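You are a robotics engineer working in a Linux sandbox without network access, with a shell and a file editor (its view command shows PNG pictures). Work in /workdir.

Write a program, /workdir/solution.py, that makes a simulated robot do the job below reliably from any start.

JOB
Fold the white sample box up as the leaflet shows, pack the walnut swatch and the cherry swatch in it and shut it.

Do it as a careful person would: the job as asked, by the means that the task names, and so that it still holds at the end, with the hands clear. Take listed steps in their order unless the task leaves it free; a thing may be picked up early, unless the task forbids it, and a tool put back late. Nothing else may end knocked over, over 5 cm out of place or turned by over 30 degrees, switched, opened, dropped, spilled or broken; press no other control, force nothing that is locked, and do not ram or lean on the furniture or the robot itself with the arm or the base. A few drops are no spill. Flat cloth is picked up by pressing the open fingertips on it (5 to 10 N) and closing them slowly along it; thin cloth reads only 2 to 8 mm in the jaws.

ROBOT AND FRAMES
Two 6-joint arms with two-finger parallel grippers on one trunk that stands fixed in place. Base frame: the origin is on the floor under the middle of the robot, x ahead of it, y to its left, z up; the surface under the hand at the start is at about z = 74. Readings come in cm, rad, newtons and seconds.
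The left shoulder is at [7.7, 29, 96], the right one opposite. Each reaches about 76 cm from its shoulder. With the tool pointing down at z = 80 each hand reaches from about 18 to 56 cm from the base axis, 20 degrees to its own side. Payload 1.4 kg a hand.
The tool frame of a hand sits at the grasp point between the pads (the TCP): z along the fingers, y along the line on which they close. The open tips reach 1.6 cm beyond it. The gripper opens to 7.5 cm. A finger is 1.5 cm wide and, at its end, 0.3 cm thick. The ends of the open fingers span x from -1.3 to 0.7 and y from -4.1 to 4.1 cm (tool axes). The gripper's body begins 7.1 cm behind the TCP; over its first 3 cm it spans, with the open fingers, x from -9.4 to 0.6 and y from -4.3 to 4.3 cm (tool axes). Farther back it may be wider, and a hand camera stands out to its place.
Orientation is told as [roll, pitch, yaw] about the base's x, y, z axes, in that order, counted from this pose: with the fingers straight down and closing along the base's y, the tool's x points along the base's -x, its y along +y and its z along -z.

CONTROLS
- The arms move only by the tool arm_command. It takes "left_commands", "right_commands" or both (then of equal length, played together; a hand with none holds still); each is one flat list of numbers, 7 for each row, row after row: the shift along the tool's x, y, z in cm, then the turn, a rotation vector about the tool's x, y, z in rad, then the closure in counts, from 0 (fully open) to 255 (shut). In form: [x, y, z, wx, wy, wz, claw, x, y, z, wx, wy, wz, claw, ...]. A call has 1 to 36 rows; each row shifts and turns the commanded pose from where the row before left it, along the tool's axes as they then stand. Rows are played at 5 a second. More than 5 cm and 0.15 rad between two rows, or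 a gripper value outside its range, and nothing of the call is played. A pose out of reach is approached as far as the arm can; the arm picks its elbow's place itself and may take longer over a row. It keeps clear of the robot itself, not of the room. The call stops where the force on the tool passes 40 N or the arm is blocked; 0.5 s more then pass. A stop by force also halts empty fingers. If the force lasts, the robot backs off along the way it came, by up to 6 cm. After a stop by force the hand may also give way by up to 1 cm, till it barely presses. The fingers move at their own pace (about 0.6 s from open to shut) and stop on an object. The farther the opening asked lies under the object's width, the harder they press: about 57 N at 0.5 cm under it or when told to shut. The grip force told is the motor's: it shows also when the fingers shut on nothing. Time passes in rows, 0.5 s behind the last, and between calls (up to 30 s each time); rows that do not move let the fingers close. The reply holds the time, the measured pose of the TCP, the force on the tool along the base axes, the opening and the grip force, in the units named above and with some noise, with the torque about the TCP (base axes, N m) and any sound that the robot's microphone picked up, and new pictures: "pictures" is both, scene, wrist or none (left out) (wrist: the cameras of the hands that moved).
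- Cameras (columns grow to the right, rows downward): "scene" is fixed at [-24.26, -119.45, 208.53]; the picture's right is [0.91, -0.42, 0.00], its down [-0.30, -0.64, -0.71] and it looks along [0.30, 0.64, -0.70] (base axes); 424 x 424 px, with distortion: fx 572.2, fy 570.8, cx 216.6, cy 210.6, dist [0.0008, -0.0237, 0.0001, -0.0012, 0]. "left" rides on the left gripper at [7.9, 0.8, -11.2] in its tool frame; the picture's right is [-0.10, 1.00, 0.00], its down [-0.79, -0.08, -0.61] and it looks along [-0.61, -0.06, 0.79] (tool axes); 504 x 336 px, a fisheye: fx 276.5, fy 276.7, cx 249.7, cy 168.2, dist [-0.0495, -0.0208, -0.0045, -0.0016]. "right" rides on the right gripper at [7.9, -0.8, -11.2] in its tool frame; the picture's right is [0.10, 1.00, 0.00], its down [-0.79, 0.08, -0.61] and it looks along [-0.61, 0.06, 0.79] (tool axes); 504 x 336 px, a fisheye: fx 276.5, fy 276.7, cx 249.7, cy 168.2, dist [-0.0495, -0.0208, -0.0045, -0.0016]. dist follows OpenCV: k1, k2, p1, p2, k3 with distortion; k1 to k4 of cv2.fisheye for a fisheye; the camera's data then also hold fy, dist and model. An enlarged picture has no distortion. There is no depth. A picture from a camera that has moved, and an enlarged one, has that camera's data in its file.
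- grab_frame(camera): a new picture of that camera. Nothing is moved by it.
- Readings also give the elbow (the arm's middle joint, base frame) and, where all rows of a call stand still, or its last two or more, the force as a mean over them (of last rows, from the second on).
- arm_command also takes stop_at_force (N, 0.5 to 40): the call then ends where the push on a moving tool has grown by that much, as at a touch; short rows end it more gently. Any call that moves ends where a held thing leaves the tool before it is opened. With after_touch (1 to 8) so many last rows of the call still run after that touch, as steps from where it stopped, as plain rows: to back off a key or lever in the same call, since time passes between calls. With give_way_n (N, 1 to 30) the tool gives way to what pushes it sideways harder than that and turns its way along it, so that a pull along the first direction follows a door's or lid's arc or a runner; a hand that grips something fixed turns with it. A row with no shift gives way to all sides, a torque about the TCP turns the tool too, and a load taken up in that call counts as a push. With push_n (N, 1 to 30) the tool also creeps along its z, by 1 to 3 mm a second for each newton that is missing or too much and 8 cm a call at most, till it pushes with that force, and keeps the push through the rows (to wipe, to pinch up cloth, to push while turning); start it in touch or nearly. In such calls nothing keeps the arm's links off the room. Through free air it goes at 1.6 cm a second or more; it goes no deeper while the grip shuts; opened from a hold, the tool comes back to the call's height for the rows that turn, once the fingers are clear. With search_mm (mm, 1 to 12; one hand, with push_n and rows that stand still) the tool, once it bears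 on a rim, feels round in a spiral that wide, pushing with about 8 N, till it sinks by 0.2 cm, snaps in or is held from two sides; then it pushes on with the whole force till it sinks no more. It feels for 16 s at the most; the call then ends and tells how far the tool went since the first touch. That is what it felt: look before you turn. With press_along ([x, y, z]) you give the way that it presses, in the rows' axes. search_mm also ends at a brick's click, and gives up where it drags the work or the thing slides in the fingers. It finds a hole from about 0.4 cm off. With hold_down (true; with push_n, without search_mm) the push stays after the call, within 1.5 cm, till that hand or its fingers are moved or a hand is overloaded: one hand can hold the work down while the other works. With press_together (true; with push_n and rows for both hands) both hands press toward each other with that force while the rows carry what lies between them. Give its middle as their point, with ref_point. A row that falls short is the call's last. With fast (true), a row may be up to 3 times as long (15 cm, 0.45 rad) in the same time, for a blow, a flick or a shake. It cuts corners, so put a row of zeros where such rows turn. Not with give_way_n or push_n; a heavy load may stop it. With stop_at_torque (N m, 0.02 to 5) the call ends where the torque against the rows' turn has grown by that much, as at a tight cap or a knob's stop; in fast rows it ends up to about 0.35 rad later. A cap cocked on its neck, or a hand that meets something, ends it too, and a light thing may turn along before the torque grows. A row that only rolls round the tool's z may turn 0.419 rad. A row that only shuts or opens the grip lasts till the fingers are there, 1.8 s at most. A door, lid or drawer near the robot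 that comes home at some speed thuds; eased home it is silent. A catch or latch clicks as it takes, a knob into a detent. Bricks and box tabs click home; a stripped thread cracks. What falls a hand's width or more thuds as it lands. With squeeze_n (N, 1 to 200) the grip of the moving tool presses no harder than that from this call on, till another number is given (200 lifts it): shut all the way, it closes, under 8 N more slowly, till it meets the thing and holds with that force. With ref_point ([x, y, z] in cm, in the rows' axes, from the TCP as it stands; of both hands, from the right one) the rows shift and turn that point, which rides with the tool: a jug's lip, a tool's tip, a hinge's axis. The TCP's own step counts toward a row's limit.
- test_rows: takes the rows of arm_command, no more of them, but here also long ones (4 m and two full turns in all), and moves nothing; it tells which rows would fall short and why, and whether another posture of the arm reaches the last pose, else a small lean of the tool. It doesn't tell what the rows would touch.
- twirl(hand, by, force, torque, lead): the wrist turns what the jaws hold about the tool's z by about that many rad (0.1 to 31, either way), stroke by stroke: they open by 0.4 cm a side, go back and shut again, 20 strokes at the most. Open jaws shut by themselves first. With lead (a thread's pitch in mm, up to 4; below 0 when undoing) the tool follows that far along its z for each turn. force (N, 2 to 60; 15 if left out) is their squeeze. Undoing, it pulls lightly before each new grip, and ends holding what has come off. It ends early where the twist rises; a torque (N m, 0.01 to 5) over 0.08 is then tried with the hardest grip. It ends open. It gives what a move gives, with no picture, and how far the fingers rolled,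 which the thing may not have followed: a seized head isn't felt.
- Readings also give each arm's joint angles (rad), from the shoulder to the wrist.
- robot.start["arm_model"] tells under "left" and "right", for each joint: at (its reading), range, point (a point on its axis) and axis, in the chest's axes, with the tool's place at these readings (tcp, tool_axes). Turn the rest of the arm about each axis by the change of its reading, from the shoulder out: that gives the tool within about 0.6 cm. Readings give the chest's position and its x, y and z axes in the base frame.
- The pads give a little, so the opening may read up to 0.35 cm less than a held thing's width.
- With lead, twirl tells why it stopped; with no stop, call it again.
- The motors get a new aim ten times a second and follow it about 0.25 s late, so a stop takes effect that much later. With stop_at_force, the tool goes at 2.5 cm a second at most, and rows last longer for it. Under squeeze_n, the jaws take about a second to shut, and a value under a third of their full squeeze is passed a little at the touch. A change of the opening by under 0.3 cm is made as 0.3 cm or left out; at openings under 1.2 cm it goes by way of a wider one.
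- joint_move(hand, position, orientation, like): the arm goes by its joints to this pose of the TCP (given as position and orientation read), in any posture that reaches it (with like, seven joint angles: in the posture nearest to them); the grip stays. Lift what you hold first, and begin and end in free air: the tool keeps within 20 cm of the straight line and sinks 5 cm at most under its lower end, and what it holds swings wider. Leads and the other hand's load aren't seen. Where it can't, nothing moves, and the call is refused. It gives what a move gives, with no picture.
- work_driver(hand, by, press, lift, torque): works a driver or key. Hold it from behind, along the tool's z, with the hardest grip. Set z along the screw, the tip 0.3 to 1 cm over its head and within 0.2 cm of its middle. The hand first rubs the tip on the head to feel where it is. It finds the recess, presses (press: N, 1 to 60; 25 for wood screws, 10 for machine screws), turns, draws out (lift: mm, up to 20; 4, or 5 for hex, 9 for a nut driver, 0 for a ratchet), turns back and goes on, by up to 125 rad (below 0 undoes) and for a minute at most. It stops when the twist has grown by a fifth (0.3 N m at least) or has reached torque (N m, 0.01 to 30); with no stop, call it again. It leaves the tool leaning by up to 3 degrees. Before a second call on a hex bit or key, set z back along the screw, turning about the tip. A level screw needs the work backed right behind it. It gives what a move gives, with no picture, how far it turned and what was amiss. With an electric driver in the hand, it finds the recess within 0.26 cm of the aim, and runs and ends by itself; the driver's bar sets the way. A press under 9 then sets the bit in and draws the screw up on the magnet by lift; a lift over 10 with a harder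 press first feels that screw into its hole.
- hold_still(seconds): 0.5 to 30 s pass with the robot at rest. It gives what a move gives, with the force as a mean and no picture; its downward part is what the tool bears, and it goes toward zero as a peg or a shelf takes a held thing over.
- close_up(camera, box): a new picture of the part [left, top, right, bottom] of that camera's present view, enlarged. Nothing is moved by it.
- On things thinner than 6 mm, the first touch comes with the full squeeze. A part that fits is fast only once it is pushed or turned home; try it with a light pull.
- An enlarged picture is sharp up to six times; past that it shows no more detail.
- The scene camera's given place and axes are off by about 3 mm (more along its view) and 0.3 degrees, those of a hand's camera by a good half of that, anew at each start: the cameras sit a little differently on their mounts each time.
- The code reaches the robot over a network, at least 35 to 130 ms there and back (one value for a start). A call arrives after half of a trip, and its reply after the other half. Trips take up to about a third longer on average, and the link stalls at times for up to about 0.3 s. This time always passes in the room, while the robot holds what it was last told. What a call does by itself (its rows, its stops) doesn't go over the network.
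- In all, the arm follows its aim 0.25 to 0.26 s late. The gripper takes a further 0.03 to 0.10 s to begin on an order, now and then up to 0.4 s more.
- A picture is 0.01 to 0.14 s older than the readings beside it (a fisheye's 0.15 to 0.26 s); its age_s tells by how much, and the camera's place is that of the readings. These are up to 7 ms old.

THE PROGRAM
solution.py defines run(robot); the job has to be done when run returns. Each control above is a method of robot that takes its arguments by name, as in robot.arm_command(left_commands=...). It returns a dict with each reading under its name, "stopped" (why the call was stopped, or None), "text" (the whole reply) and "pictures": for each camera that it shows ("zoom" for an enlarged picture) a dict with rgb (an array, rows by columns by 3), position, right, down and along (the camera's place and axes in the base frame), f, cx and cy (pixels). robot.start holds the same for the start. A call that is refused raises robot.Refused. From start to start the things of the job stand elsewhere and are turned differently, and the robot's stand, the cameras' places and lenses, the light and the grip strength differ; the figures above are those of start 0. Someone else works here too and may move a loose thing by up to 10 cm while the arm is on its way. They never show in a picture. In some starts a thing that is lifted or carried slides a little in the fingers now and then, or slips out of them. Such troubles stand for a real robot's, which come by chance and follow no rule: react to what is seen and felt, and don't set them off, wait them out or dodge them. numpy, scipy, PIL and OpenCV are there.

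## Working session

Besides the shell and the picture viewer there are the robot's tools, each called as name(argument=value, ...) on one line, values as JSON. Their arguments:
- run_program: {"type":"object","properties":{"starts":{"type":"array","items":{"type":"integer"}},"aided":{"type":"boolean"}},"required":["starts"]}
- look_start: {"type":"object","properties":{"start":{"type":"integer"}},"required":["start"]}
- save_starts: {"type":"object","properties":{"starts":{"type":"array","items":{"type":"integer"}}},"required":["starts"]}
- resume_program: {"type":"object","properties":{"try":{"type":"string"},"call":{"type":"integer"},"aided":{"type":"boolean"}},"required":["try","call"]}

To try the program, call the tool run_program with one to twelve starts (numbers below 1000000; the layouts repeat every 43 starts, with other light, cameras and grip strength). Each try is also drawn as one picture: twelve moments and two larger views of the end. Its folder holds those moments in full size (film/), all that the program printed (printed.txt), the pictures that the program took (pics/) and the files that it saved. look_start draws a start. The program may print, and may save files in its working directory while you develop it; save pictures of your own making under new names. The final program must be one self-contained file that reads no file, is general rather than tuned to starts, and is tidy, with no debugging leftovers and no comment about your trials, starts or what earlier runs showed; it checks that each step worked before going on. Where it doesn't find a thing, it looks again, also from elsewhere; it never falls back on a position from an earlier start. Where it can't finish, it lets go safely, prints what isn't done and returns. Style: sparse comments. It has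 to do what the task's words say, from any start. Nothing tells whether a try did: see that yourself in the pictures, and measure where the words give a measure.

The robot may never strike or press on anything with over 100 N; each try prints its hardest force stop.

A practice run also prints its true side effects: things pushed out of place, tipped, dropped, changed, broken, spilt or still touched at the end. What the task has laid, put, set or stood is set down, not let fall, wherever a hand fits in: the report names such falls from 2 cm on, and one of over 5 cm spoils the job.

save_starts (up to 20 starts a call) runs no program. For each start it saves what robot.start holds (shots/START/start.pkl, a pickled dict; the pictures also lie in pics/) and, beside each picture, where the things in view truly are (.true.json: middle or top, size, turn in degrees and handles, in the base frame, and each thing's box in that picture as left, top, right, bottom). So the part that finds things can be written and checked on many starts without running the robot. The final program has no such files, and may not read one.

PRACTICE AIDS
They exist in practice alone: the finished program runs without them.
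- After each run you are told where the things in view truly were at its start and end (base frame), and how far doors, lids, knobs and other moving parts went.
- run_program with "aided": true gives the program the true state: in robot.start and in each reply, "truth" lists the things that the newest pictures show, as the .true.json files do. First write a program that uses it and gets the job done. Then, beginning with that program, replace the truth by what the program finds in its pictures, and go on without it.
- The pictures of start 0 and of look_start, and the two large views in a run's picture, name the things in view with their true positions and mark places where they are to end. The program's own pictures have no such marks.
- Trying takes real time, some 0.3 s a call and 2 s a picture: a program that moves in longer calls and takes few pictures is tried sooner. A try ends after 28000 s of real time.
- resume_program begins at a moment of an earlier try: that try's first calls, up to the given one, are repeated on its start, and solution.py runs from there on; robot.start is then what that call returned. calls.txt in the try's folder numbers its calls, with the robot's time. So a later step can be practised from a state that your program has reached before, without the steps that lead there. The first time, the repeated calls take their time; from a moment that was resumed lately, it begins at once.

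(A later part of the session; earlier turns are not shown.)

```bash
cd /workdir; cat src/75_eyes.py src/78_move.py src/80_job.py
```

```text
# Looking

class Swatch:
    def __init__(self, pose, floor, shade):
        self.pose, self.floor, self.shade = pose, floor, shade

    @property
    def block(self):
        return np.array([*self.pose[:2], self.floor + SWATCH[2] / 2]), SWATCH / 2, turn(Z, self.pose[2])


def swatch_border(pose, floor):
    return oblong(*SWATCH[:2])[0] @ turn(Z, pose[2]).T + [*pose[:2], floor]


def evidence(box):
    return box.found - 1.5 * box.missed


def sound(box, odds=1.3):
    return box.found > 40 and box.found > odds * box.missed


class Eyes(Hands):
    fresh = False  # nothing has touched the box since it was last seen as a whole

    def fit(self, views, folds, pose=None):
        box = self.box.fitted(views[0], folds, pose)
        for view in views[1:]:
            found, missed = box.found, box.missed
            box = box.fitted(view, {name: box.angle(name) for name in folds}, sigma=3)
            box.found, box.missed = box.found + found, box.missed + missed
        return box

    def match(self, views, guesses, reach=14):
        """The box fitted to pictures from each guess of its creases, and sought if it is not where it was."""
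        fits = [self.fit(views, folds) for folds in guesses]
        best = max(fits, key=evidence)
        for i, folds in enumerate(guesses if reach and best.found < 2.5 * best.missed else ()):
            self.box.place(views[0], self.box.x)
            pose, _ = search(views[:1], box_rim(self.box.shape().folded(folds)), paler, self.box.pose, reach, 36, 0.4)
            moved = self.fit(views, folds, pose)
            if sound(moved) and evidence(moved) > max(evidence(fits[i]), 0) + 30:
                fits[i] = moved
        return fits

    def look(self, arm, folds={}, reach=14):
        self.view = self.snap(arm)
        box, = self.match([self.view], [folds], reach)
        self.trace_look(self.view, box, [folds])  # DEV
        if sound(box):
            self.adopt(box)
        self.box.place(self.view, self.box.x)
        return box

    def wood(self, view):
        """The table's colour in a view."""
        grid = np.stack(np.meshgrid(np.arange(18., 80, 2), np.arange(-50., 50, 2), [self.table]), -1).reshape(-1, 3)
        colours = view.colours(grid[None, self.inland(grid) > 2])[0]
        tone = colours[:, 2] - colours[:, 0]
        return np.nanmedian(colours[tone <= np.nanpercentile(tone, 40)], 0)

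    def suggest(self, view, box, guesses):
        """Angles of the guessed creases that put card where a view is white, and cut edges or table where it is brown."""
        names, starts, view = list(guesses[0]), np.array([list(folds.values()) for folds in guesses]), deepcopy(view)
        box.place(view, box.x)
        for swatch in self.swatches:
            view.blank_out(*swatch.block)
        shape, eye, moving = box.shape(), view.eye, CARRIED[[NAMES.index(name) for name in names]].any(0)
        rim = np.flatnonzero(moving[EDGE_PANEL])[::4]
        swept = np.vstack([shape.folded(dict(zip(names, angles))).edge(rim, 0 * rim)[0]
                           for angles in self.random.uniform(starts.min(0) - 15, starts.max(0) + 15, (60, len(names)))])
        within = np.zeros(view.tone.shape, np.uint8)
        cv2.fillConvexPoly(within, cv2.convexHull(view.project(swept)[0].clip(-999, 1999).astype(np.int32)), 1)
        pixels = np.argwhere(cv2.dilate(within, np.ones((9, 9))) & np.isfinite(view.tone))
        chosen = tuple(self.random.permutation(pixels)[:9000].T)
        rays = view.rays[chosen] @ view.M.T
        area = (view.project(swept.mean(0))[1] / view.f) ** 2 * max(len(pixels) / 9000, 1)
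        faces = view.colours(shape.edge(RIM, 0 * RIM)[0][None] * 0.8 + 0.2 * shape.t[0])[0]
        card, wood = np.nanpercentile(faces[:, 2] - faces[:, 0], 60), self.wood(view) @ [-1, 0, 1]
        brown = np.nan_to_num((card - view.tone) / max(card - wood, 0.15))
        brown = np.clip(1.6 * brown + cv2.morphologyEx(brown, cv2.MORPH_TOPHAT, np.ones((5, 5))) - 0.55, 0, 1)[chosen]
        ground = eye + rays * ((self.table - eye[2]) / np.minimum(rays[:, 2], -0.01))[:, None]
        leaflet = block_gap(with_radii(np.linspace(ground, (ground + eye) / 2, 8, axis=1), 0), *self.things['leaflet'])
        bare = (1 - brown) * (self.inland(ground) > 1) * (ground[:, 0] > 19) * (leaflet > 1.5)
        still = shape.cast(eye, rays, ~moving)

        def misfit(angles):
            first, cut = shape.folded(dict(zip(names, angles))).cast(eye, rays, moving, still)
            return area * np.where(np.isinf(first), bare, np.abs(cut - brown)).sum()
        return [dict(zip(names, angles)) for angles in likeliest(misfit, starts, self.random)]

    def confirm(self, arm):
        """Check from where a hand is that the box still stands as planned with."""
        before = self.box.pose
        self.box.may_have_moved(0.3, 1)
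        box = self.look(arm)
        if norm((self.box.pose - before) * [1, 1, 0.2]) > 2 or box.missed > max(box.found, 30) and not self.fresh:
            raise Trouble('the box is not where it was')

    def peer(self, target, tried, names=(), distance=27):
        """Bring a camera to a place apart from the tried ones where it sees a point and these creases; gives its arm."""
        shapes, choices = self.shapes(), []
        task = Task(shapes[0], gaze, product([target], distance + np.array([0, -5, 6]), range(-120, 121, 30), (0, 15, 30, 45)))
        task.room = np.min([card_room(task.steps, {0: shape}, ()) - 1 for shape in shapes], 0)
        eyes = task.steps.tcp[:, 0] + task.steps.R[:, 0] @ [7.9, 0, -11.2]
        merits = [(shapes[0].insight(eye, target, names) if names else 0) - abs(far - distance) / 8 - lean / 60
                  - max(16 - shapes[0].gap(with_radii(eye[None], 0)), 0) / 3 - sum(max(3 - norm(eye - e) / 6, 0) for e in tried)
                  for eye, (_, far, _, lean) in zip(eyes, task.options)]
        for arm in self.arms.values():
            good, room, _ = self.rate(arm, task)
            for i in good[room > 0.9]:
                step, = task.way(shapes[0], task.options[i])
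                choices.append((0.4 * norm(arm.solve(step)[0] - arm.q) - merits[i], i, arm.hand, step))
        for _, i, hand, step in sorted(choices)[:4]:
            tried.append(eyes[i])
            self.let_go(*self.arms.values())
            with suppress(Trouble):
                self.park(self.other(self.arms[hand]))
                self.reach(self.arms[hand], step, wait=2)
                return self.arms[hand]

    def locate(self, arm=None):
        """Find the box again: from where a hand is, else from better places."""
        self.box.may_have_moved(0.4, 1.5)
        self.fresh, tried = False, []
        if not arm or not sound(self.look(arm), 2.5):
            for distance in (27, 27, 33, 33, 33):
                if (arm := self.peer(self.box.shape().t[0], tried, distance=distance)) and sound(self.look(arm)):
                    self.fresh = True
                    return
            raise Trouble('the box cannot be made out')

    def inspect(self, *guesses):
        """Find out where the box is and which guess of some creases holds, from as many places as it takes."""
        names, tried, self.fresh = list(guesses[0]), [], False
        guesses = self.doubts = [{name: folds[name] for name in names} for folds in guesses]
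        scores = 25.0 * (np.arange(len(guesses)) == 0)
        self.box.expect({name: angle for name in NAMES if abs(angle := self.box.angle(name)) > 20}, 1.2)
        self.box.expect(guesses[0], 5)
        for attempt, distance in enumerate((27, 27, 27, 33, 33, 33)):
            shape = self.box.shape()
            middle = np.mean([shape.at(name, *np.mean(BLANK[name][3][0], 0)) for name in names], 0)
            if not (arm := self.peer(0.75 * middle + 0.25 * shape.t[0], tried, names, distance)):
                continue
            self.box.may_have_moved(0.4, 1.5)
            views = self.snap(arm), self.snap(arm, NARROW)
            fits = self.match(views, guesses)
            best = max(fits, key=evidence)
            if not sound(best, 10 if best.shape().differs(shape) else 5):
                more = self.suggest(views[1], best, guesses)
                fits += [self.fit(views, folds, best.pose) for folds in more]
                guesses, scores = guesses + more, np.r_[scores, [scores.max() - 60] * len(more)]
            if sound(max(fits, key=evidence)):
                scores = scores + [evidence(box) for box in fits]
                order = np.argsort(-scores)[:6]
                fits, scores = [fits[i] for i in order], scores[order]
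                guesses = [{name: box.angle(name) for name in names} for box in fits]
                lead = scores[0] - max((s for s, box in zip(scores, fits) if box.shape().differs(fits[0].shape())), default=-1e3)
                self.fresh = sound(fits[0])
                if self.fresh:
                    self.adopt(fits[0])
            self.trace_inspect(views, fits, scores, names)  # DEV
            if self.fresh and (lead > 60 and sound(fits[0], 3) or attempt >= 2):
                self.box.expect(guesses[0], 1.2)
                self.doubts = []
                return
        raise Trouble('the box cannot be made out')

    def survey(self):
        """Find the blank, the leaflet, the table's edges and the swatches."""
        self.things['leaflet'] = leaflet_block([45, 0, 0], TABLE, 200)
        self.box.put([38, 10, 0], 20, 90)
        views = []
        for x, y, z, yaw, lean in ((30, 26, 104, -12, 38), (35, 14, 96, 70, 8), (33, 22, 97, 20, 25)):
            for arm in sorted(self.arms.values(), key=lambda arm: -arm.side * arm.where()[1]):
                if y < 20:
                    self.park(self.other(arm))
                R = down(arm.side * yaw, lean, arm.side * yaw)
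                self.reach(arm, Step(np.array([x, arm.side * y, z]), R, ZERO), wait=2)
                views.append(self.snap(arm))
            fits = []
            for view in (view for view in views if view.arm.hand == 'left'):
                pose, _ = search([view], box_rim(self.box.shape()), paler, self.box.pose, 28, 180, 0.4)
                fits.append(self.box.fitted(view, pose=pose))
            if len(views) > 2 and max(map(evidence, fits)) > 120:
                break
        else:
            raise Trouble('the blank was not found')
        self.box.put(max(fits, key=evidence).pose, 2, 5)
        for view in views * 2:
            if sound(box := self.box.fitted(view)):
                self.adopt(box)
        for view in views:
            self.box.place(view, self.box.x * ~np.isin(np.arange(len(self.box.x)), self.box.own(view.arm)[6:12]))
        shape = self.box.shape()
        self.top = table_outline(views, shape)
        pose, merit = search(views, leaflet_rim(self.table), paler, np.array([60, 15, 0]), 30, 45, 0.4,
                             lambda places: shape.gap(with_radii(places[:, None] + self.table * Z, 0)) > 2)
        self.things['leaflet'] = leaflet_block(pose, self.table, LEAFLET[0] if merit > 0.3 else 200)
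        self.trace_survey(views, pose, merit)  # DEV
        self.find_swatches(views)

    def spot(self, view, pose, reach, floor):
        """The likeliest swatch near a pose in a view, apart from the known ones; None if there is none."""
        def allowed(places):
            apart = [block_gap(with_radii(places[:, None] + s.block[0] * Z, 0), *s.block) > 2 for s in self.swatches]
            return np.all([self.inland(places) > 1, places[:, 0] > 16, *apart], 0)

        for swatch in self.swatches:
            view.blank_out(*swatch.block)
        wood = self.wood(view)
        pose, _ = search([view], swatch_rim(floor, True), redder_than(wood), pose, reach, 90, 0.4, allowed)
        pose, merit = search([view], swatch_rim(floor), redder_than(wood), pose, 1.5, 12, 0.1)
        self.trace_spot(view, pose, merit)  # DEV
        if merit > 0.62:
            points, out = swatch_rim(floor)(view, pose)
            inside = (points - 0.5 * out) @ turn(Z, pose[2]).T + [*pose[:2], 0]
            return Swatch(pose, floor, np.nanmedian((view.colours(inside[None]) - wood) @ [1, 0, -1]))

    def note(self, swatch):
        self.swatches.append(swatch)
        self.things[swatch] = swatch.block

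    def forget(self, swatch):
        self.swatches.remove(swatch)
        del self.things[swatch]

    def review(self):
        """Look at each swatch from close by, so that their shades compare."""
        for swatch in list(self.swatches):
            self.forget(swatch)
            self.find_swatches(first=[swatch.pose[:2]])

    def find_swatches(self, views=(), first=()):
        """Look till both swatches are known."""
        def more():
            yield from sorted(views, key=lambda view: view.arm.side)
            for x, y in (*first, (52, -16), (30, -20), (48, 5), (45, -35), (28, 5), (40, 30), (62, -10), (25, -35)):
                if arm := self.peer(np.array([x, y, self.table]), [], distance=30):
                    self.look(arm)
                    yield self.view

        views_left = more()
        while len(self.swatches) < 2:
            view = next(views_left, None)
            if view is None:
                raise Trouble('a swatch was not found')
            while len(self.swatches) < 2 and (swatch := self.spot(view, np.array([42, -5, 0]), 40, self.table)):
                self.note(swatch)


# Moving the box and the swatches

class Mover(Eyes):

    def hold(self, arm, step):
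        self.reach(arm, step.raised(2.5), wait=2)
        self.confirm(arm)
        self.press(arm, step)

    def press(self, arm, step):
        self.near(arm, step.raised(0.7), 0.4)
        arm.holding = step
        self.go(arm, [step.raised(0), step], pace=2)

    def draggers(self, way, angle):
        """For each hand that is needed, the steps that shift the box, and turn it if two hands can."""
        shape = self.box.shape()
        spots = [(name, u, v) for name, v in (('base', -4), ('base', 0), ('base', 4), ('front', -10.5), ('inner', -15.5),
                                              ('lid', 16), ('lid', 23)) for u in (-5, 0, 5) if name in shape.flat()]

        def ways(share, turned, force, width):
            task = Task(shape, drag, product([share * way], [turned], spots, [force], [width], range(-120, 121, 30),
                                             (-14, 0, 14, 28, 40)))
            for arm in self.arms.values():
                good, merit, balls = self.rate(arm, task)
                merit = np.where(merit > 0.2, merit - 0.3 * (1 + task.steps.R[good, 0, 2, 2]), -1)
                yield [(merit[i], arm, task.way(shape, task.options[good[i]]), balls[1, i])
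                       for i in np.argsort(-merit)[:150] if merit[i] > 0]

        for share in () if settled(ZERO, angle) else (1, 0.6, 0.3):
            left, right = ways(share, share * angle, 8, 0.0)
            pairs = [(min(a[0], b[0], 1) + min(span, 30) / 20, a, b) for a, b in product(left, right)
                     if (span := norm(a[2][0].at - b[2][0].at)) > 16]
< truncated lines 286-374 >
...arm, [over], pace=2)
        self.reach(arm, above)
        self.near(arm, close._replace(width=0.0))
        self.go_shut(arm, [put, put._replace(force=-4 * Z)], pace=2, wait=1)
        arm.load = arm.load[:0]
        self.go(arm, [put, put], wait=1, squeeze_n=200)
        self.go(arm, [put.raised(7)], pace=3, wait=2)
        self.look(arm)
        pose, floor, _ = option[1]
        if seen := self.spot(self.view, pose, 3, floor):
            self.note(seen)
        return pose[:2]

    def deliver(self, goals):
        """Carry the swatches, walnut first, as long as goals(swatch) names places for one."""
        for _ in range(12):
            left = [swatch for swatch in self.swatches if goals(swatch)]
            if not left:
                return
            swatch = min(left, key=lambda swatch: swatch.shade)
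            places, place = goals(swatch), swatch.pose[:2]
            self.forget(swatch)
            try:
                place = self.carry(swatch, places)
            except (Trouble, self.robot.Refused) as trouble:
                self.trace_trouble(trouble)  # DEV
                place = next((arm.where()[:2] for arm in self.arms.values() if len(arm.load)), place)
                self.withdraw()
            self.find_swatches(first=[place])
        raise Trouble('a swatch could not be carried')

    def aside(self, swatch):
        """Places that are more out of the box's way than where a swatch lies."""
        edge = swatch_border(swatch.pose, 0)[:, 1].max()
        poses = [np.array([x, y, 0]) for x, y in product(range(30, 55, 2), (-37, -34, -31, -28, -22, -14)) if y < edge - 6]
        poses = sorted((pose for pose in poses if edge > -25 and self.vacant(pose, swatch) > 1.8),
                       key=lambda pose: pose[1] + abs(pose[0] - 50) / 3)
        return [(pose, self.table, 3.5) for pose in poses[:3] + poses[3::len(poses) // 3 + 1]]

    def packed(self, swatch):
        shape = self.box.shape()
        u, v, _ = ((swatch_border(swatch.pose, 0) - shape.t[0]) @ shape.R[0]).T
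        return np.abs(u).max() < 9 and -6.8 < v.min() and v.max() < 8.4

    def inside(self, swatch):
        """The free places in the box for a swatch that is not packed."""
        poses = [np.array([*self.box.shape().at('base', u, 1.0)[:2], self.box.pose[2] + 90]) for u in (3.7, -3.7)]
        other, = (other for other in self.swatches if other is not swatch)
        poses.sort(key=lambda pose: -norm(pose[:2] - other.pose[:2]))
        return [] if self.packed(swatch) else [(pose, self.table + CARD, 7) for pose in poses[:2 - self.packed(other)]]


# The job

Chore = namedtuple('Chore', 'do task outcomes')  # the first outcome is the one hoped for


def chore(do, task, *details, outcomes):
    return Chore(do, lambda shape: task(shape, *details), outcomes)


class Job(Mover):
    drives = 0  # how often the rolled wall has been driven down

    def work(self, lines, names):
        """Do the chores that lines(name) says are left, those of a name in one place, moving the box as needed."""
        tries, begun = Counter(), None
        while pending := {name: line for name in sorted(names, key=lambda name: name != begun) if (line := lines(name))}:
            tasks = {}
            for name, line in pending.items():
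                shape, tasks[name] = self.box.shape(), []
                for _, task, outcomes in line:
                    tasks[name].append(task(shape))
                    shape = shape.folded(outcomes[0])
            name = next((name for name in tasks if self.ease(
                tasks[name], max(FAIR + 0.2 * (name != begun) - 0.25 * tries[name, None], BARE))), None)
            begun = name or next(iter(tasks))
            do, _, outcomes = pending[name][0] if name else (None, None, [{}])
            tries[begun, do] += 1
            if tries[begun, do] > 5:
                raise Trouble(f'the {begun} would not stay folded' if name else f'the {begun} is out of reach')
            unchanged = {crease: self.box.angle(crease) for crease in outcomes[0]}
            try:
                if name:
                    task = tasks[name][0]
                    task.liking += self.random.normal(0, 0.1 * (tries[name, do] - 1), len(task.liking))
                    plan = self.plan(task)
                    self.trace_plan(name, do, plan)  # DEV
                    do(task, plan)
                    self.let_go(*self.arms.values())
                    self.inspect(*outcomes, unchanged)
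                else:
                    self.relocate(list(tasks.values()))
            except (Trouble, self.robot.Refused) as trouble:
                self.trace_trouble(trouble)  # DEV
                self.withdraw()
                if name:
                    self.inspect(unchanged, *outcomes)
                else:
                    self.locate()
            self.trace_done()  # DEV

    def finish(self, lines, names):
        """As work, with a last look at each of these creases, since folding one may have upset another."""
        for _ in range(3):
            self.work(lines, names)
            for name in names:
                self.inspect(*({name: self.box.angle(name) - less} for less in (0, 20, 45)))
            if not any(map(lines, names)):
                return
        raise Trouble('the flaps would not stay folded')

    def prepare(self, task, plan):
        """Set the helping hand and bring the working one to its first step; gives it with its steps."""
        arm, other, shape = plan.arm, self.other(plan.arm), self.box.shape()
        if plan.help is None:
            self.park(other)
        elif not other.holding:
            self.hold(other, task.helper.way(shape, plan.help)[0])
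        self.reach(arm, task.way(shape, plan.option)[0], wait=2)
        self.confirm(arm)
        return arm, task.way(self.box.shape(), plan.option)

    def pinch_up(self, task, plan):
        arm, steps = self.prepare(task, plan)
        self.near(arm, steps[1])
        self.go(arm, steps[2:4], pace=2)
        self.grip(arm, 0, wait=1, squeeze_n=18)
        shift = (arm.where(steps[4].point) - steps[4].at) * [1, 1, 0]
        steps = [step._replace(at=step.at + shift) for step in steps]
        self.go_shut(arm, steps[4:9], pace=3)
        self.go(arm, steps[9:], pace=3, wait=2, squeeze_n=200)

    def carry_over(self, task, plan):
        arm, steps = self.prepare(task, plan)
        self.near(arm, steps[1])
        self.go(arm, steps[2:3])
        self.follow({arm: steps[3:-4]}, gain=0.5 if task.stroke is raise_front else 0.7, tries=3)
        self.go(arm, steps[-4:], pace=3, wait=1)

    def turn_ear(self, task, plan):
        arm, steps = self.prepare(task, plan)
        if self.box.angle(plan.option[0]) < 70:
            self.near(arm, steps[1])
            self.follow({arm: steps[2:9]}, gain=0.5)
            self.go(arm, steps[9:12], pace=3)
        self.go(arm, steps[12:14], pace=3)
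        self.follow({arm: steps[14:15] * 2})
        self.go(arm, steps[15:], pace=3, wait=2)

    def roll_over(self, task, plan):
        arm, steps = self.prepare(task, plan)
        self.clicks = self.drives = 0
        self.near(arm, steps[1])
        self.follow({arm: steps[2:-3]}, gain=0.5)
        for squeeze in (25, 35, 45, 55):
            if arm.width > 1.15:
                self.go_shut(arm, steps[-3:-2], wait=5, squeeze_n=squeeze)
        for squeeze, push in ((12, 14), (6, 10)):
            self.go_shut(arm, [steps[-3]._replace(force=-push * Z)], pace=1.5, wait=4, squeeze_n=squeeze)
        self.go(arm, steps[-2:-1], wait=1, squeeze_n=200)
        self.go(arm, steps[-1:], pace=3, wait=2)

    def lock(self, task, plan):
        arm, steps = self.prepare(task, plan)
        self.near(arm, steps[1])
        self.go_shut(arm, steps[2:3], pace=1.5, wait=4, squeeze_n=12)
        shift = (arm.where(steps[2].point) - steps[2].at) * [1, 1, 0]
        steps = [step._replace(at=step.at + shift) for step in steps]
        self.go_shut(arm, steps[3:4], pace=1.5, wait=4, squeeze_n=12)
        self.go(arm, steps[4:5], wait=1, squeeze_n=200)
        self.go(arm, steps[5:7], pace=3, wait=2)
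        self.near(arm, steps[7], 0.12)
        for step in steps[8:12]:
            self.go(arm, [step], pace=1.5, wait=2)
            self.trace(arm, step, step.at - arm.where(step.point))  # DEV
            if arm.where()[2] < self.table + WALL - 0.8:
                break
        else:
            self.drives += 1
        self.go(arm, steps[12:], pace=3, wait=2)

    def lift(self, task, plan):
        arm, steps = self.prepare(task, plan)
        self.near(arm, steps[1], 0.3)
        self.grip(arm, 0, wait=0, squeeze_n=9)
        self.follow({arm: steps[3:-4]}, gain=0.4)
        self.go(arm, steps[-4:-2], pace=2.5)
        self.go(arm, steps[-2:], pace=2.5, wait=2, squeeze_n=200)

    def swing(self, task, plan):
        arm, steps = self.prepare(task, plan)
        self.go(arm, steps[1:2], wait=1)
        self.follow({arm: steps[2:-4]}, gain=0.4)
        self.go(arm, steps[-4:], pace=2.5, wait=2)

    def shut(self, task, plan):
        other, half = self.other(plan.arm), {'lid': 63, 'back': 90, 'tuck': self.box.angle('tuck')}
        self.reach(other, task.helper.way(self.box.shape(), plan.help)[0], wait=2)
        self.confirm(other)
        tuck = task.helper.way(self.box.shape().folded(half), plan.help)
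        self.near(other, tuck[1])
        self.go(other, tuck[2:3])
        other.holding = tuck[2]
        arm, swing = self.prepare(task, plan)
        self.go(arm, swing[1:2], wait=1)
        self.follow({arm: swing[2:11]}, gain=0.4)
        other.holding = None
        self.go(other, [tuck[1], *tuck[3:6]], wait=2)
        self.box.expect(half, 4)
        self.box.may_have_moved(0.5, 2)
        self.look(other, half, reach=0)
        if self.box.angle('back') + self.box.angle('lid') < 140:
            raise Trouble('the lid has slipped off the fingers')
        shape = self.box.shape()
        swing, tuck, v = task.way(shape, plan.option), task.helper.way(shape, plan.help), shape.R[0, :, 1]
        self.near(other, tuck[6])
        self.follow({other: tuck[7:9]}, gain=0.5)
        self.go(arm, swing[11:14], pace=3)
        self.near(arm, swing[14])
        backing = [swing[15]._replace(force=-v * (v @ step.force)) for step in tuck[9:-3]]
        self.follow({other: tuck[9:-3], arm: backing}, gain=0.5)
        self.go(arm, [swing[14], swing[13], swing[16]], pace=3)
        self.near(arm, swing[17], 0.4)
        self.follow({arm: swing[18:]}, pace=2)
        self.follow({other: tuck[-3:]}, pace=2)
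        arm.holding = swing[-1]

    def press_flush(self, task, plan):
        arm, steps = self.prepare(task, plan)
        self.near(arm, steps[1])
        for step in steps[2:-2]:
            self.go(arm, [step], pace=1.5, wait=1)
            self.trace(arm, step, step.at - arm.where(step.point))  # DEV
            if arm.where(step.point)[2] < steps[-2].at[2] + 0.15:
                break
        self.go(arm, steps[-2:], pace=2, wait=3)

    def flap_chores(self, name):
        limit, enough, rests = FLAPS[name.split()[-1]]
        ears = [ear for ear in EARS if BLANK[ear][0] == name]
        outcomes = [{name: rest} | dict.fromkeys(ears, bent) for rest, bent in rests]
        line = [chore(self.pinch_up, nipping, name, outcomes=[{name: 14}]),
                chore(self.carry_over, sweeping, name, limit, outcomes=outcomes)]
        return line[np.searchsorted([RAISED, enough], self.box.angle(name)):]

    def ear_chores(self, name):
        side = BLANK[name][0]
        done = self.box.angle(name) > 70 and (self.box.angle(side) > 78 or 'back' in name)
        outcomes = [{name: ear, side: wall} for ear, wall in ((90, 87), (90, 68), (60, 85), (25, 85))]
        return [] if done else [chore(self.turn_ear, turning_in, name, outcomes=outcomes)]

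    def front_chores(self, name):
        def folds(*angles):
            return [dict(zip(FRONT, three)) for three in angles]

        line = [chore(self.pinch_up, nipping, 'inner', outcomes=[{'inner': 12}]),
                chore(self.carry_over, fronting, raise_front, outcomes=folds((47, 36, 18), (25, 20, 15))),
                chore(self.roll_over, fronting, roll_front, outcomes=folds((90, 79, 100), (51, 50, 62), (15, 32, 40))),
                chore(self.lock, locking, outcomes=folds((90, 88, 91), (51, 52, 61)))]
        front, top, inner = (self.box.angle(name) for name in FRONT)
        if name == 'inner':
            return line[:int(inner < RAISED)]
        if front > 75:
            return [] if self.drives > (0 if self.clicks >= 2 else 2) else line[3:]
        return line[2 if front > 30 or curled(self.box.shape()) else int(front + top + inner > RAISED):]

    def lid_chores(self, name):
        def folds(*angles):
            return [dict(zip(LID, some)) for some in angles]

        tuck = self.box.angle('tuck')
        line = [chore(self.lift, lifting, outcomes=folds((14, 0))),
                chore(self.swing, swinging, False, outcomes=folds((34, 0, min(tuck, 46)), (22, 0, tuck))),
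                chore(self.shut, swinging, True,
                      outcomes=folds((88, 94, 86), (87, 81, 92), (38, 38, 65), (50, 45, 65), (38, 20, 55))),
                chore(self.press_flush, closing, outcomes=folds((88, 94, 86), (87, 82, 90), (50, 45, 65)))]
        back, lid = self.box.angle('back'), self.box.angle('lid')
        stage = np.searchsorted([RAISED, 25, 160, 177.5] if tuck > 72 else [RAISED, 25], back + lid)
        if name == 'back wall':
            return line[stage:3] if stage < 2 else []
        return line[stage:]

    def steps(self):
        """Yields what is to be done next, and does it."""
        yield 'finding the things'
        self.survey()
        self.deliver(self.aside)
        yield 'folding the box'
        self.work(self.front_chores, ['inner'])
        self.work(self.flap_chores, SIDES)
        self.finish(self.ear_chores, EARS)
        self.work(self.front_chores, ['front wall'])
        self.finish(self.flap_chores, WINGS + ['tuck'])
        self.work(self.lid_chores, ['back wall'])
        yield 'packing the swatches'
        self.review()
        self.deliver(self.inside)
        yield 'shutting the lid'
        self.work(self.lid_chores, ['lid'])


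RAISED = 7
FLAPS = {'side': (180, 78, ((87, -36), (84, -20), (70, 0), (50, 0), (30, 0))),
         'wing': (180, 86, ((93, 0), (75, 0), (55, 0), (35, 0))),
         'tuck': (108, 40, ((53, 0), (35, 0)))}  # how far to bend, where it must stay, where it and its ears may stay


def run(robot):
    job, step = Job(robot), None
    try:
        for step in job.steps():
            pass
    except (Trouble, robot.Refused) as trouble:
        print(f'Not done from {step} on: {trouble}.')
        with suppress(Trouble, robot.Refused):
            job.withdraw()
    for arm in job.arms.values():
        with suppress(Trouble, robot.Refused):
            job.park(arm)
```

```bash
cd /workdir; sed -n 28,125p src/78_move.py; cat src/65_tasks.py
```

```text
                       for i in np.argsort(-merit)[:150] if merit[i] > 0]

        for share in () if settled(ZERO, angle) else (1, 0.6, 0.3):
            left, right = ways(share, share * angle, 8, 0.0)
            pairs = [(min(a[0], b[0], 1) + min(span, 30) / 20, a, b) for a, b in product(left, right)
                     if (span := norm(a[2][0].at - b[2][0].at)) > 16]
            for _, a, b in sorted(pairs, key=lambda pair: -pair[0])[:600]:
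                if min(map(ball_gap, a[3], b[3])) > 1.5:
                    return {a[1]: a[2], b[1]: b[2]}
        for share in (1, 0.6, 0.3):
            singles = sum(ways(share, 0, 9, 5.0), [])
            if singles:
                _, arm, steps, _ = max(singles, key=lambda way: way[0] - 0.03 * norm(way[2][0].at - shape.at('base', 0, 5)))
                return {arm: steps}
        raise Trouble('the box is out of reach')

    def slide(self, way, angle):
        """Drag the box; returns a hand that is above it."""
        strokes, centre = self.draggers(way, angle), self.box.shape().t[0]
        for arm, steps in strokes.items():
            if len(strokes) == 1:
                self.park(self.other(arm))
            self.hold(arm, steps[0])
        try:
            self.follow({arm: steps[1:] for arm, steps in strokes.items()}, pace=1)
        finally:
            before = np.array([steps[0].at for steps in strokes.values()])
            after = np.array([arm.where(steps[0].point) for arm, steps in strokes.items()])
            angle = (bearing(after[-1] - after[0]) - bearing(before[-1] - before[0]) + 180) % 360 - 180
            way = after.mean(0) + turn(Z, angle) @ (centre - before.mean(0)) - centre
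            self.box.x[[0, 1, 5]] += 0.85 * np.array([*way[:2], rad(angle)])
            self.box.may_have_moved(0.5 + 0.07 * norm(way), 3)
        for arm, steps in strokes.items():
            arm.holding = steps[-1]
        self.let_go(*strokes)
        return arm

    def relocate(self, lines):
        way, angle = self.best_move(lines)
        goal = self.box.pose + [*way[:2], angle]
        self.trace_move(goal)  # DEV
        for _ in range(8):
            x, y, angle = goal - self.box.pose
            if settled([x, y], angle):
                break
            self.locate(self.slide(np.array([x, y, 0]), angle))

    def vacant(self, pose, swatch):
        """Room that a swatch would have on the table."""
        balls = with_radii(swatch_border(pose, self.table), 0)
        return min(self.inland(balls).min(), self.box.shape().gap(balls),
                   *(block_gap(balls, *block) for thing, block in self.things.items() if thing is not swatch))

    def nudge(self, swatch):
        """Drag a swatch that cannot be gripped where it lies to where it can."""
        top = Shape(np.eye(3), np.array([*swatch.pose[:2], swatch.floor + SWATCH[2] - CARD]), np.zeros(len(NAMES)))
        least = min(self.vacant(swatch.pose, swatch) - 0.2, 1.5)
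        ways = [7 * heading(degrees) for degrees in range(0, 360, 20)]
        ways = [way for way in ways if all(self.vacant(swatch.pose + f * way, swatch) > least for f in (0.5, 1))]
        task = Task(top, drag, product(ways or [ZERO], [0], [('base', 0, 0)], [7], [2.0], range(-90, 91, 30), (*PITCHES, 40)),
                    liking=lambda way, *rest: -norm((swatch.pose + way)[:2] - [40, -25]) / 3)
        plan = self.plan(task)
        if not ways or plan.merit < BARE:
            raise Trouble('a swatch is out of reach')
        steps = task.way(top, plan.option)
        self.reach(plan.arm, steps[0].raised(2.5))
        self.press(plan.arm, steps[0])
        self.follow({plan.arm: steps[1:]}, pace=1)
        self.let_go(plan.arm)
        return steps[-1].at[:2]

    def carry(self, swatch, goals):
        """Carry a swatch to the best of the goals (pose, floor, height of the approach); returns where it went."""
        shape = self.box.shape()
        task = carrying(shape, swatch, goals)
        merit, arm, option, _ = self.plan(task)
        if merit < FAIR:
            return self.nudge(swatch)
        self.park(self.other(arm))
        self.reach(arm, task.way(shape, option)[0], wait=2)
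        self.look(arm)
        seen = self.spot(self.view, swatch.pose, 4, swatch.floor)
        turned = seen and (seen.pose[2] - swatch.pose[2] + 90) % 180 - 90
        if not seen or norm(seen.pose[:2] - swatch.pose[:2]) > 2.5 or abs(turned) > 12:
            return swatch.pose[:2]
        seen.pose[2] = swatch.pose[2] + turned
        _, over, pick, above, close, put = task.way(shape, (seen, *option[1:]))
        self.near(arm, over)
        self.go(arm, [pick, pick._replace(force=-3 * Z)], pace=2, wait=1)
        self.grip(arm, 0, wait=0, squeeze_n=30)
        if abs(arm.width - SWATCH[1] + 0.15) > 0.45:
            raise Trouble('a swatch was missed')
        middles = seen.block[0] + np.multiply.outer([-4.6, -2.3, 0, 2.3, 4.6], heading(seen.pose[2]))
        arm.load = with_radii((middles - pick.tcp) @ pick.R, SWATCH[2] / 2)
        self.go_shut(arm, [over], pace=2)
        self.reach(arm, above)
        self.near(arm, close._replace(width=0.0))
        self.go_shut(arm, [put, put._replace(force=-4 * Z)], pace=2, wait=1)
# Tasks: each stroke with the ways in which it may be done

ALONG = {'inner': (-2.4, -1.2, 0, 1.2, 2.4), 'side': (-5.5, -3, 0, 3, 5.5), 'wing': (19.3, 21, 22.8, 24.5),
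         'tuck': (-5.5, -3, 0, 3, 5.5)}
PITCHES = (-28, -14, 0, 14, 28)
FRONT, LID = ['front', 'top', 'inner'], ['back', 'lid', 'tuck']
SIDES, WINGS = ['far side', 'near side'], ['near wing', 'far wing']
EARS = ['near back ear', 'far back ear', 'near front ear', 'far front ear']


def upright(spot, force, width, yaw, lean, towards):
    return 0.5 * np.cos(rad(lean))


def pressing(shape, spots, force):
    """A hand holds the card down with both fingertips."""
    ways = product(spots, range(0, 360, 30), (-40, *PITCHES))
    task = Task(shape, press, [(spot, force, OPEN, yaw, pitch, yaw) for spot, yaw, pitch in ways], liking=upright)
    task.room -= 0.7
    return task


def leaning(shape, spots, force, towards):
    """A hand holds the card down with shut fingers while it leans out of the other one's way."""
    ways = product(spots, [force], [0.0], range(0, 360, 45), (20, 35), (towards - 35, towards, towards + 35))
    return Task(shape, press, ways, liking=upright)


def nipping(shape, name):
    along = ALONG[name.split()[-1]]
    return Task(shape, nip, product([name], along, (1, -1), PITCHES), [name],
                lambda name, at, body, pitch: -abs(pitch) / 40 - abs(at - np.mean(along)) / 50)


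def sweeping(shape, name, limit):
    kind, out = name.split()[-1], WAY[NAMES.index(name), 0]
    spots, force = {'side': ([('base', out * u, v) for u in (-5, -1.5) for v in (-6, -3, 0, 3, 6)], 25),
                    'wing': ([('lid', out * u, v) for u in (-5, -1.5) for v in (17, 19.5, 22, 25)], 20),
                    'tuck': ([('lid', u, v) for u in (-4.5, 0, 4.5) for v in (16, 18)], 20)}[kind]
    ways = product([name], [limit], ALONG[kind], (1, -1), PITCHES, ((12, 12), (12, 32), (24, 24)))
    return Task(shape, sweep, ways, [name], lambda *way: -abs(way[4]) / 50 - way[5][0] / 200, pressing(shape, spots, force))


def turning_in(shape, name):
    end, side = WAY[NAMES.index(name), 1], BLANK[name][0]
    ways = [(name, 1, lean) for lean in (5, 15, 24)] + [(name, -1, lean) for lean in (22, 27, 32)]
    return Task(shape, fold_ear, ways, [name, side], lambda name, body, lean: 0.2 * body - abs(lean - 20) / 100,
                pressing(shape, [('base', u, -end * v) for u in (-4, 0, 4) for v in (2, 6, 10)], 16))


def fronting(shape, stroke):
    return Task(shape, stroke, product((-2.2, 0, 2.2), (1, -1), PITCHES), FRONT + EARS[2:],
                lambda along, body, pitch: -abs(pitch) / 60 - abs(along) / 20,
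                leaning(shape, [('base', 0, v) for v in (3, 5.5)], 25, -90))


def in_base(shape):
    return leaning(shape, [('base', u, v) for u in (-4, 0, 4) for v in (-2, 1.5)], 14, 90)


def lifting(shape):
    return Task(shape, lift_lid, product(WINGS, (1, -1), (0, 8, 16)), WINGS, helper=in_base(shape))


def swinging(shape, home):
    helper = in_base(shape)
    if home:
        helper = Task(shape.folded({'back': 90, 'lid': 62}), tuck_in, product((-3, 0, 3), (1, -1), PITCHES), FRONT + LID,
                      lambda along, body, pitch: -abs(pitch) / 40 - abs(along) / 10, nearest=5)
    return Task(shape, swing_lid, product((-3, 0, 3), range(-90, 91, 30), (48, 55), [home]), LID,
                lambda along, yaw, lean, home: lean / 50 - abs(along) / 20, helper)


def locking(shape):
    return Task(shape, lock_front, product((-2.2, 0, 2.2), (1, -1), PITCHES), FRONT + EARS[2:],
                lambda along, body, pitch: -abs(pitch - 10) / 40 - abs(along) / 10)


def closing(shape):
    return Task(shape, press_lid, product((-3, 0, 3), (1, -1), PITCHES), FRONT + LID,
                lambda along, body, pitch: -abs(pitch) / 40 - abs(along) / 10)


def carrying(shape, swatch, goals):
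    """Goals are (pose, height of the floor, height of the approach), the best first."""
    leans = [(0, 0), *product((12, 24, 36), [0]), (12, 180), (24, 180), *product((10,), (-90, 90)),
             *product((18,), (-135, -45, 45, 135))]

    def liking(swatch, goal, body, flip, along, lean):
        rank = [goal is other for other in goals].index(True)
        return -lean[0] / 40 - abs(lean[0] * np.sin(rad(lean[1]))) / 15 - abs(along) / 5 - rank / 20
    return Task(shape, carry, product([swatch], goals, (0, 180), (0, 180), (0, -2.5, 2.5), leans), liking=liking)
```

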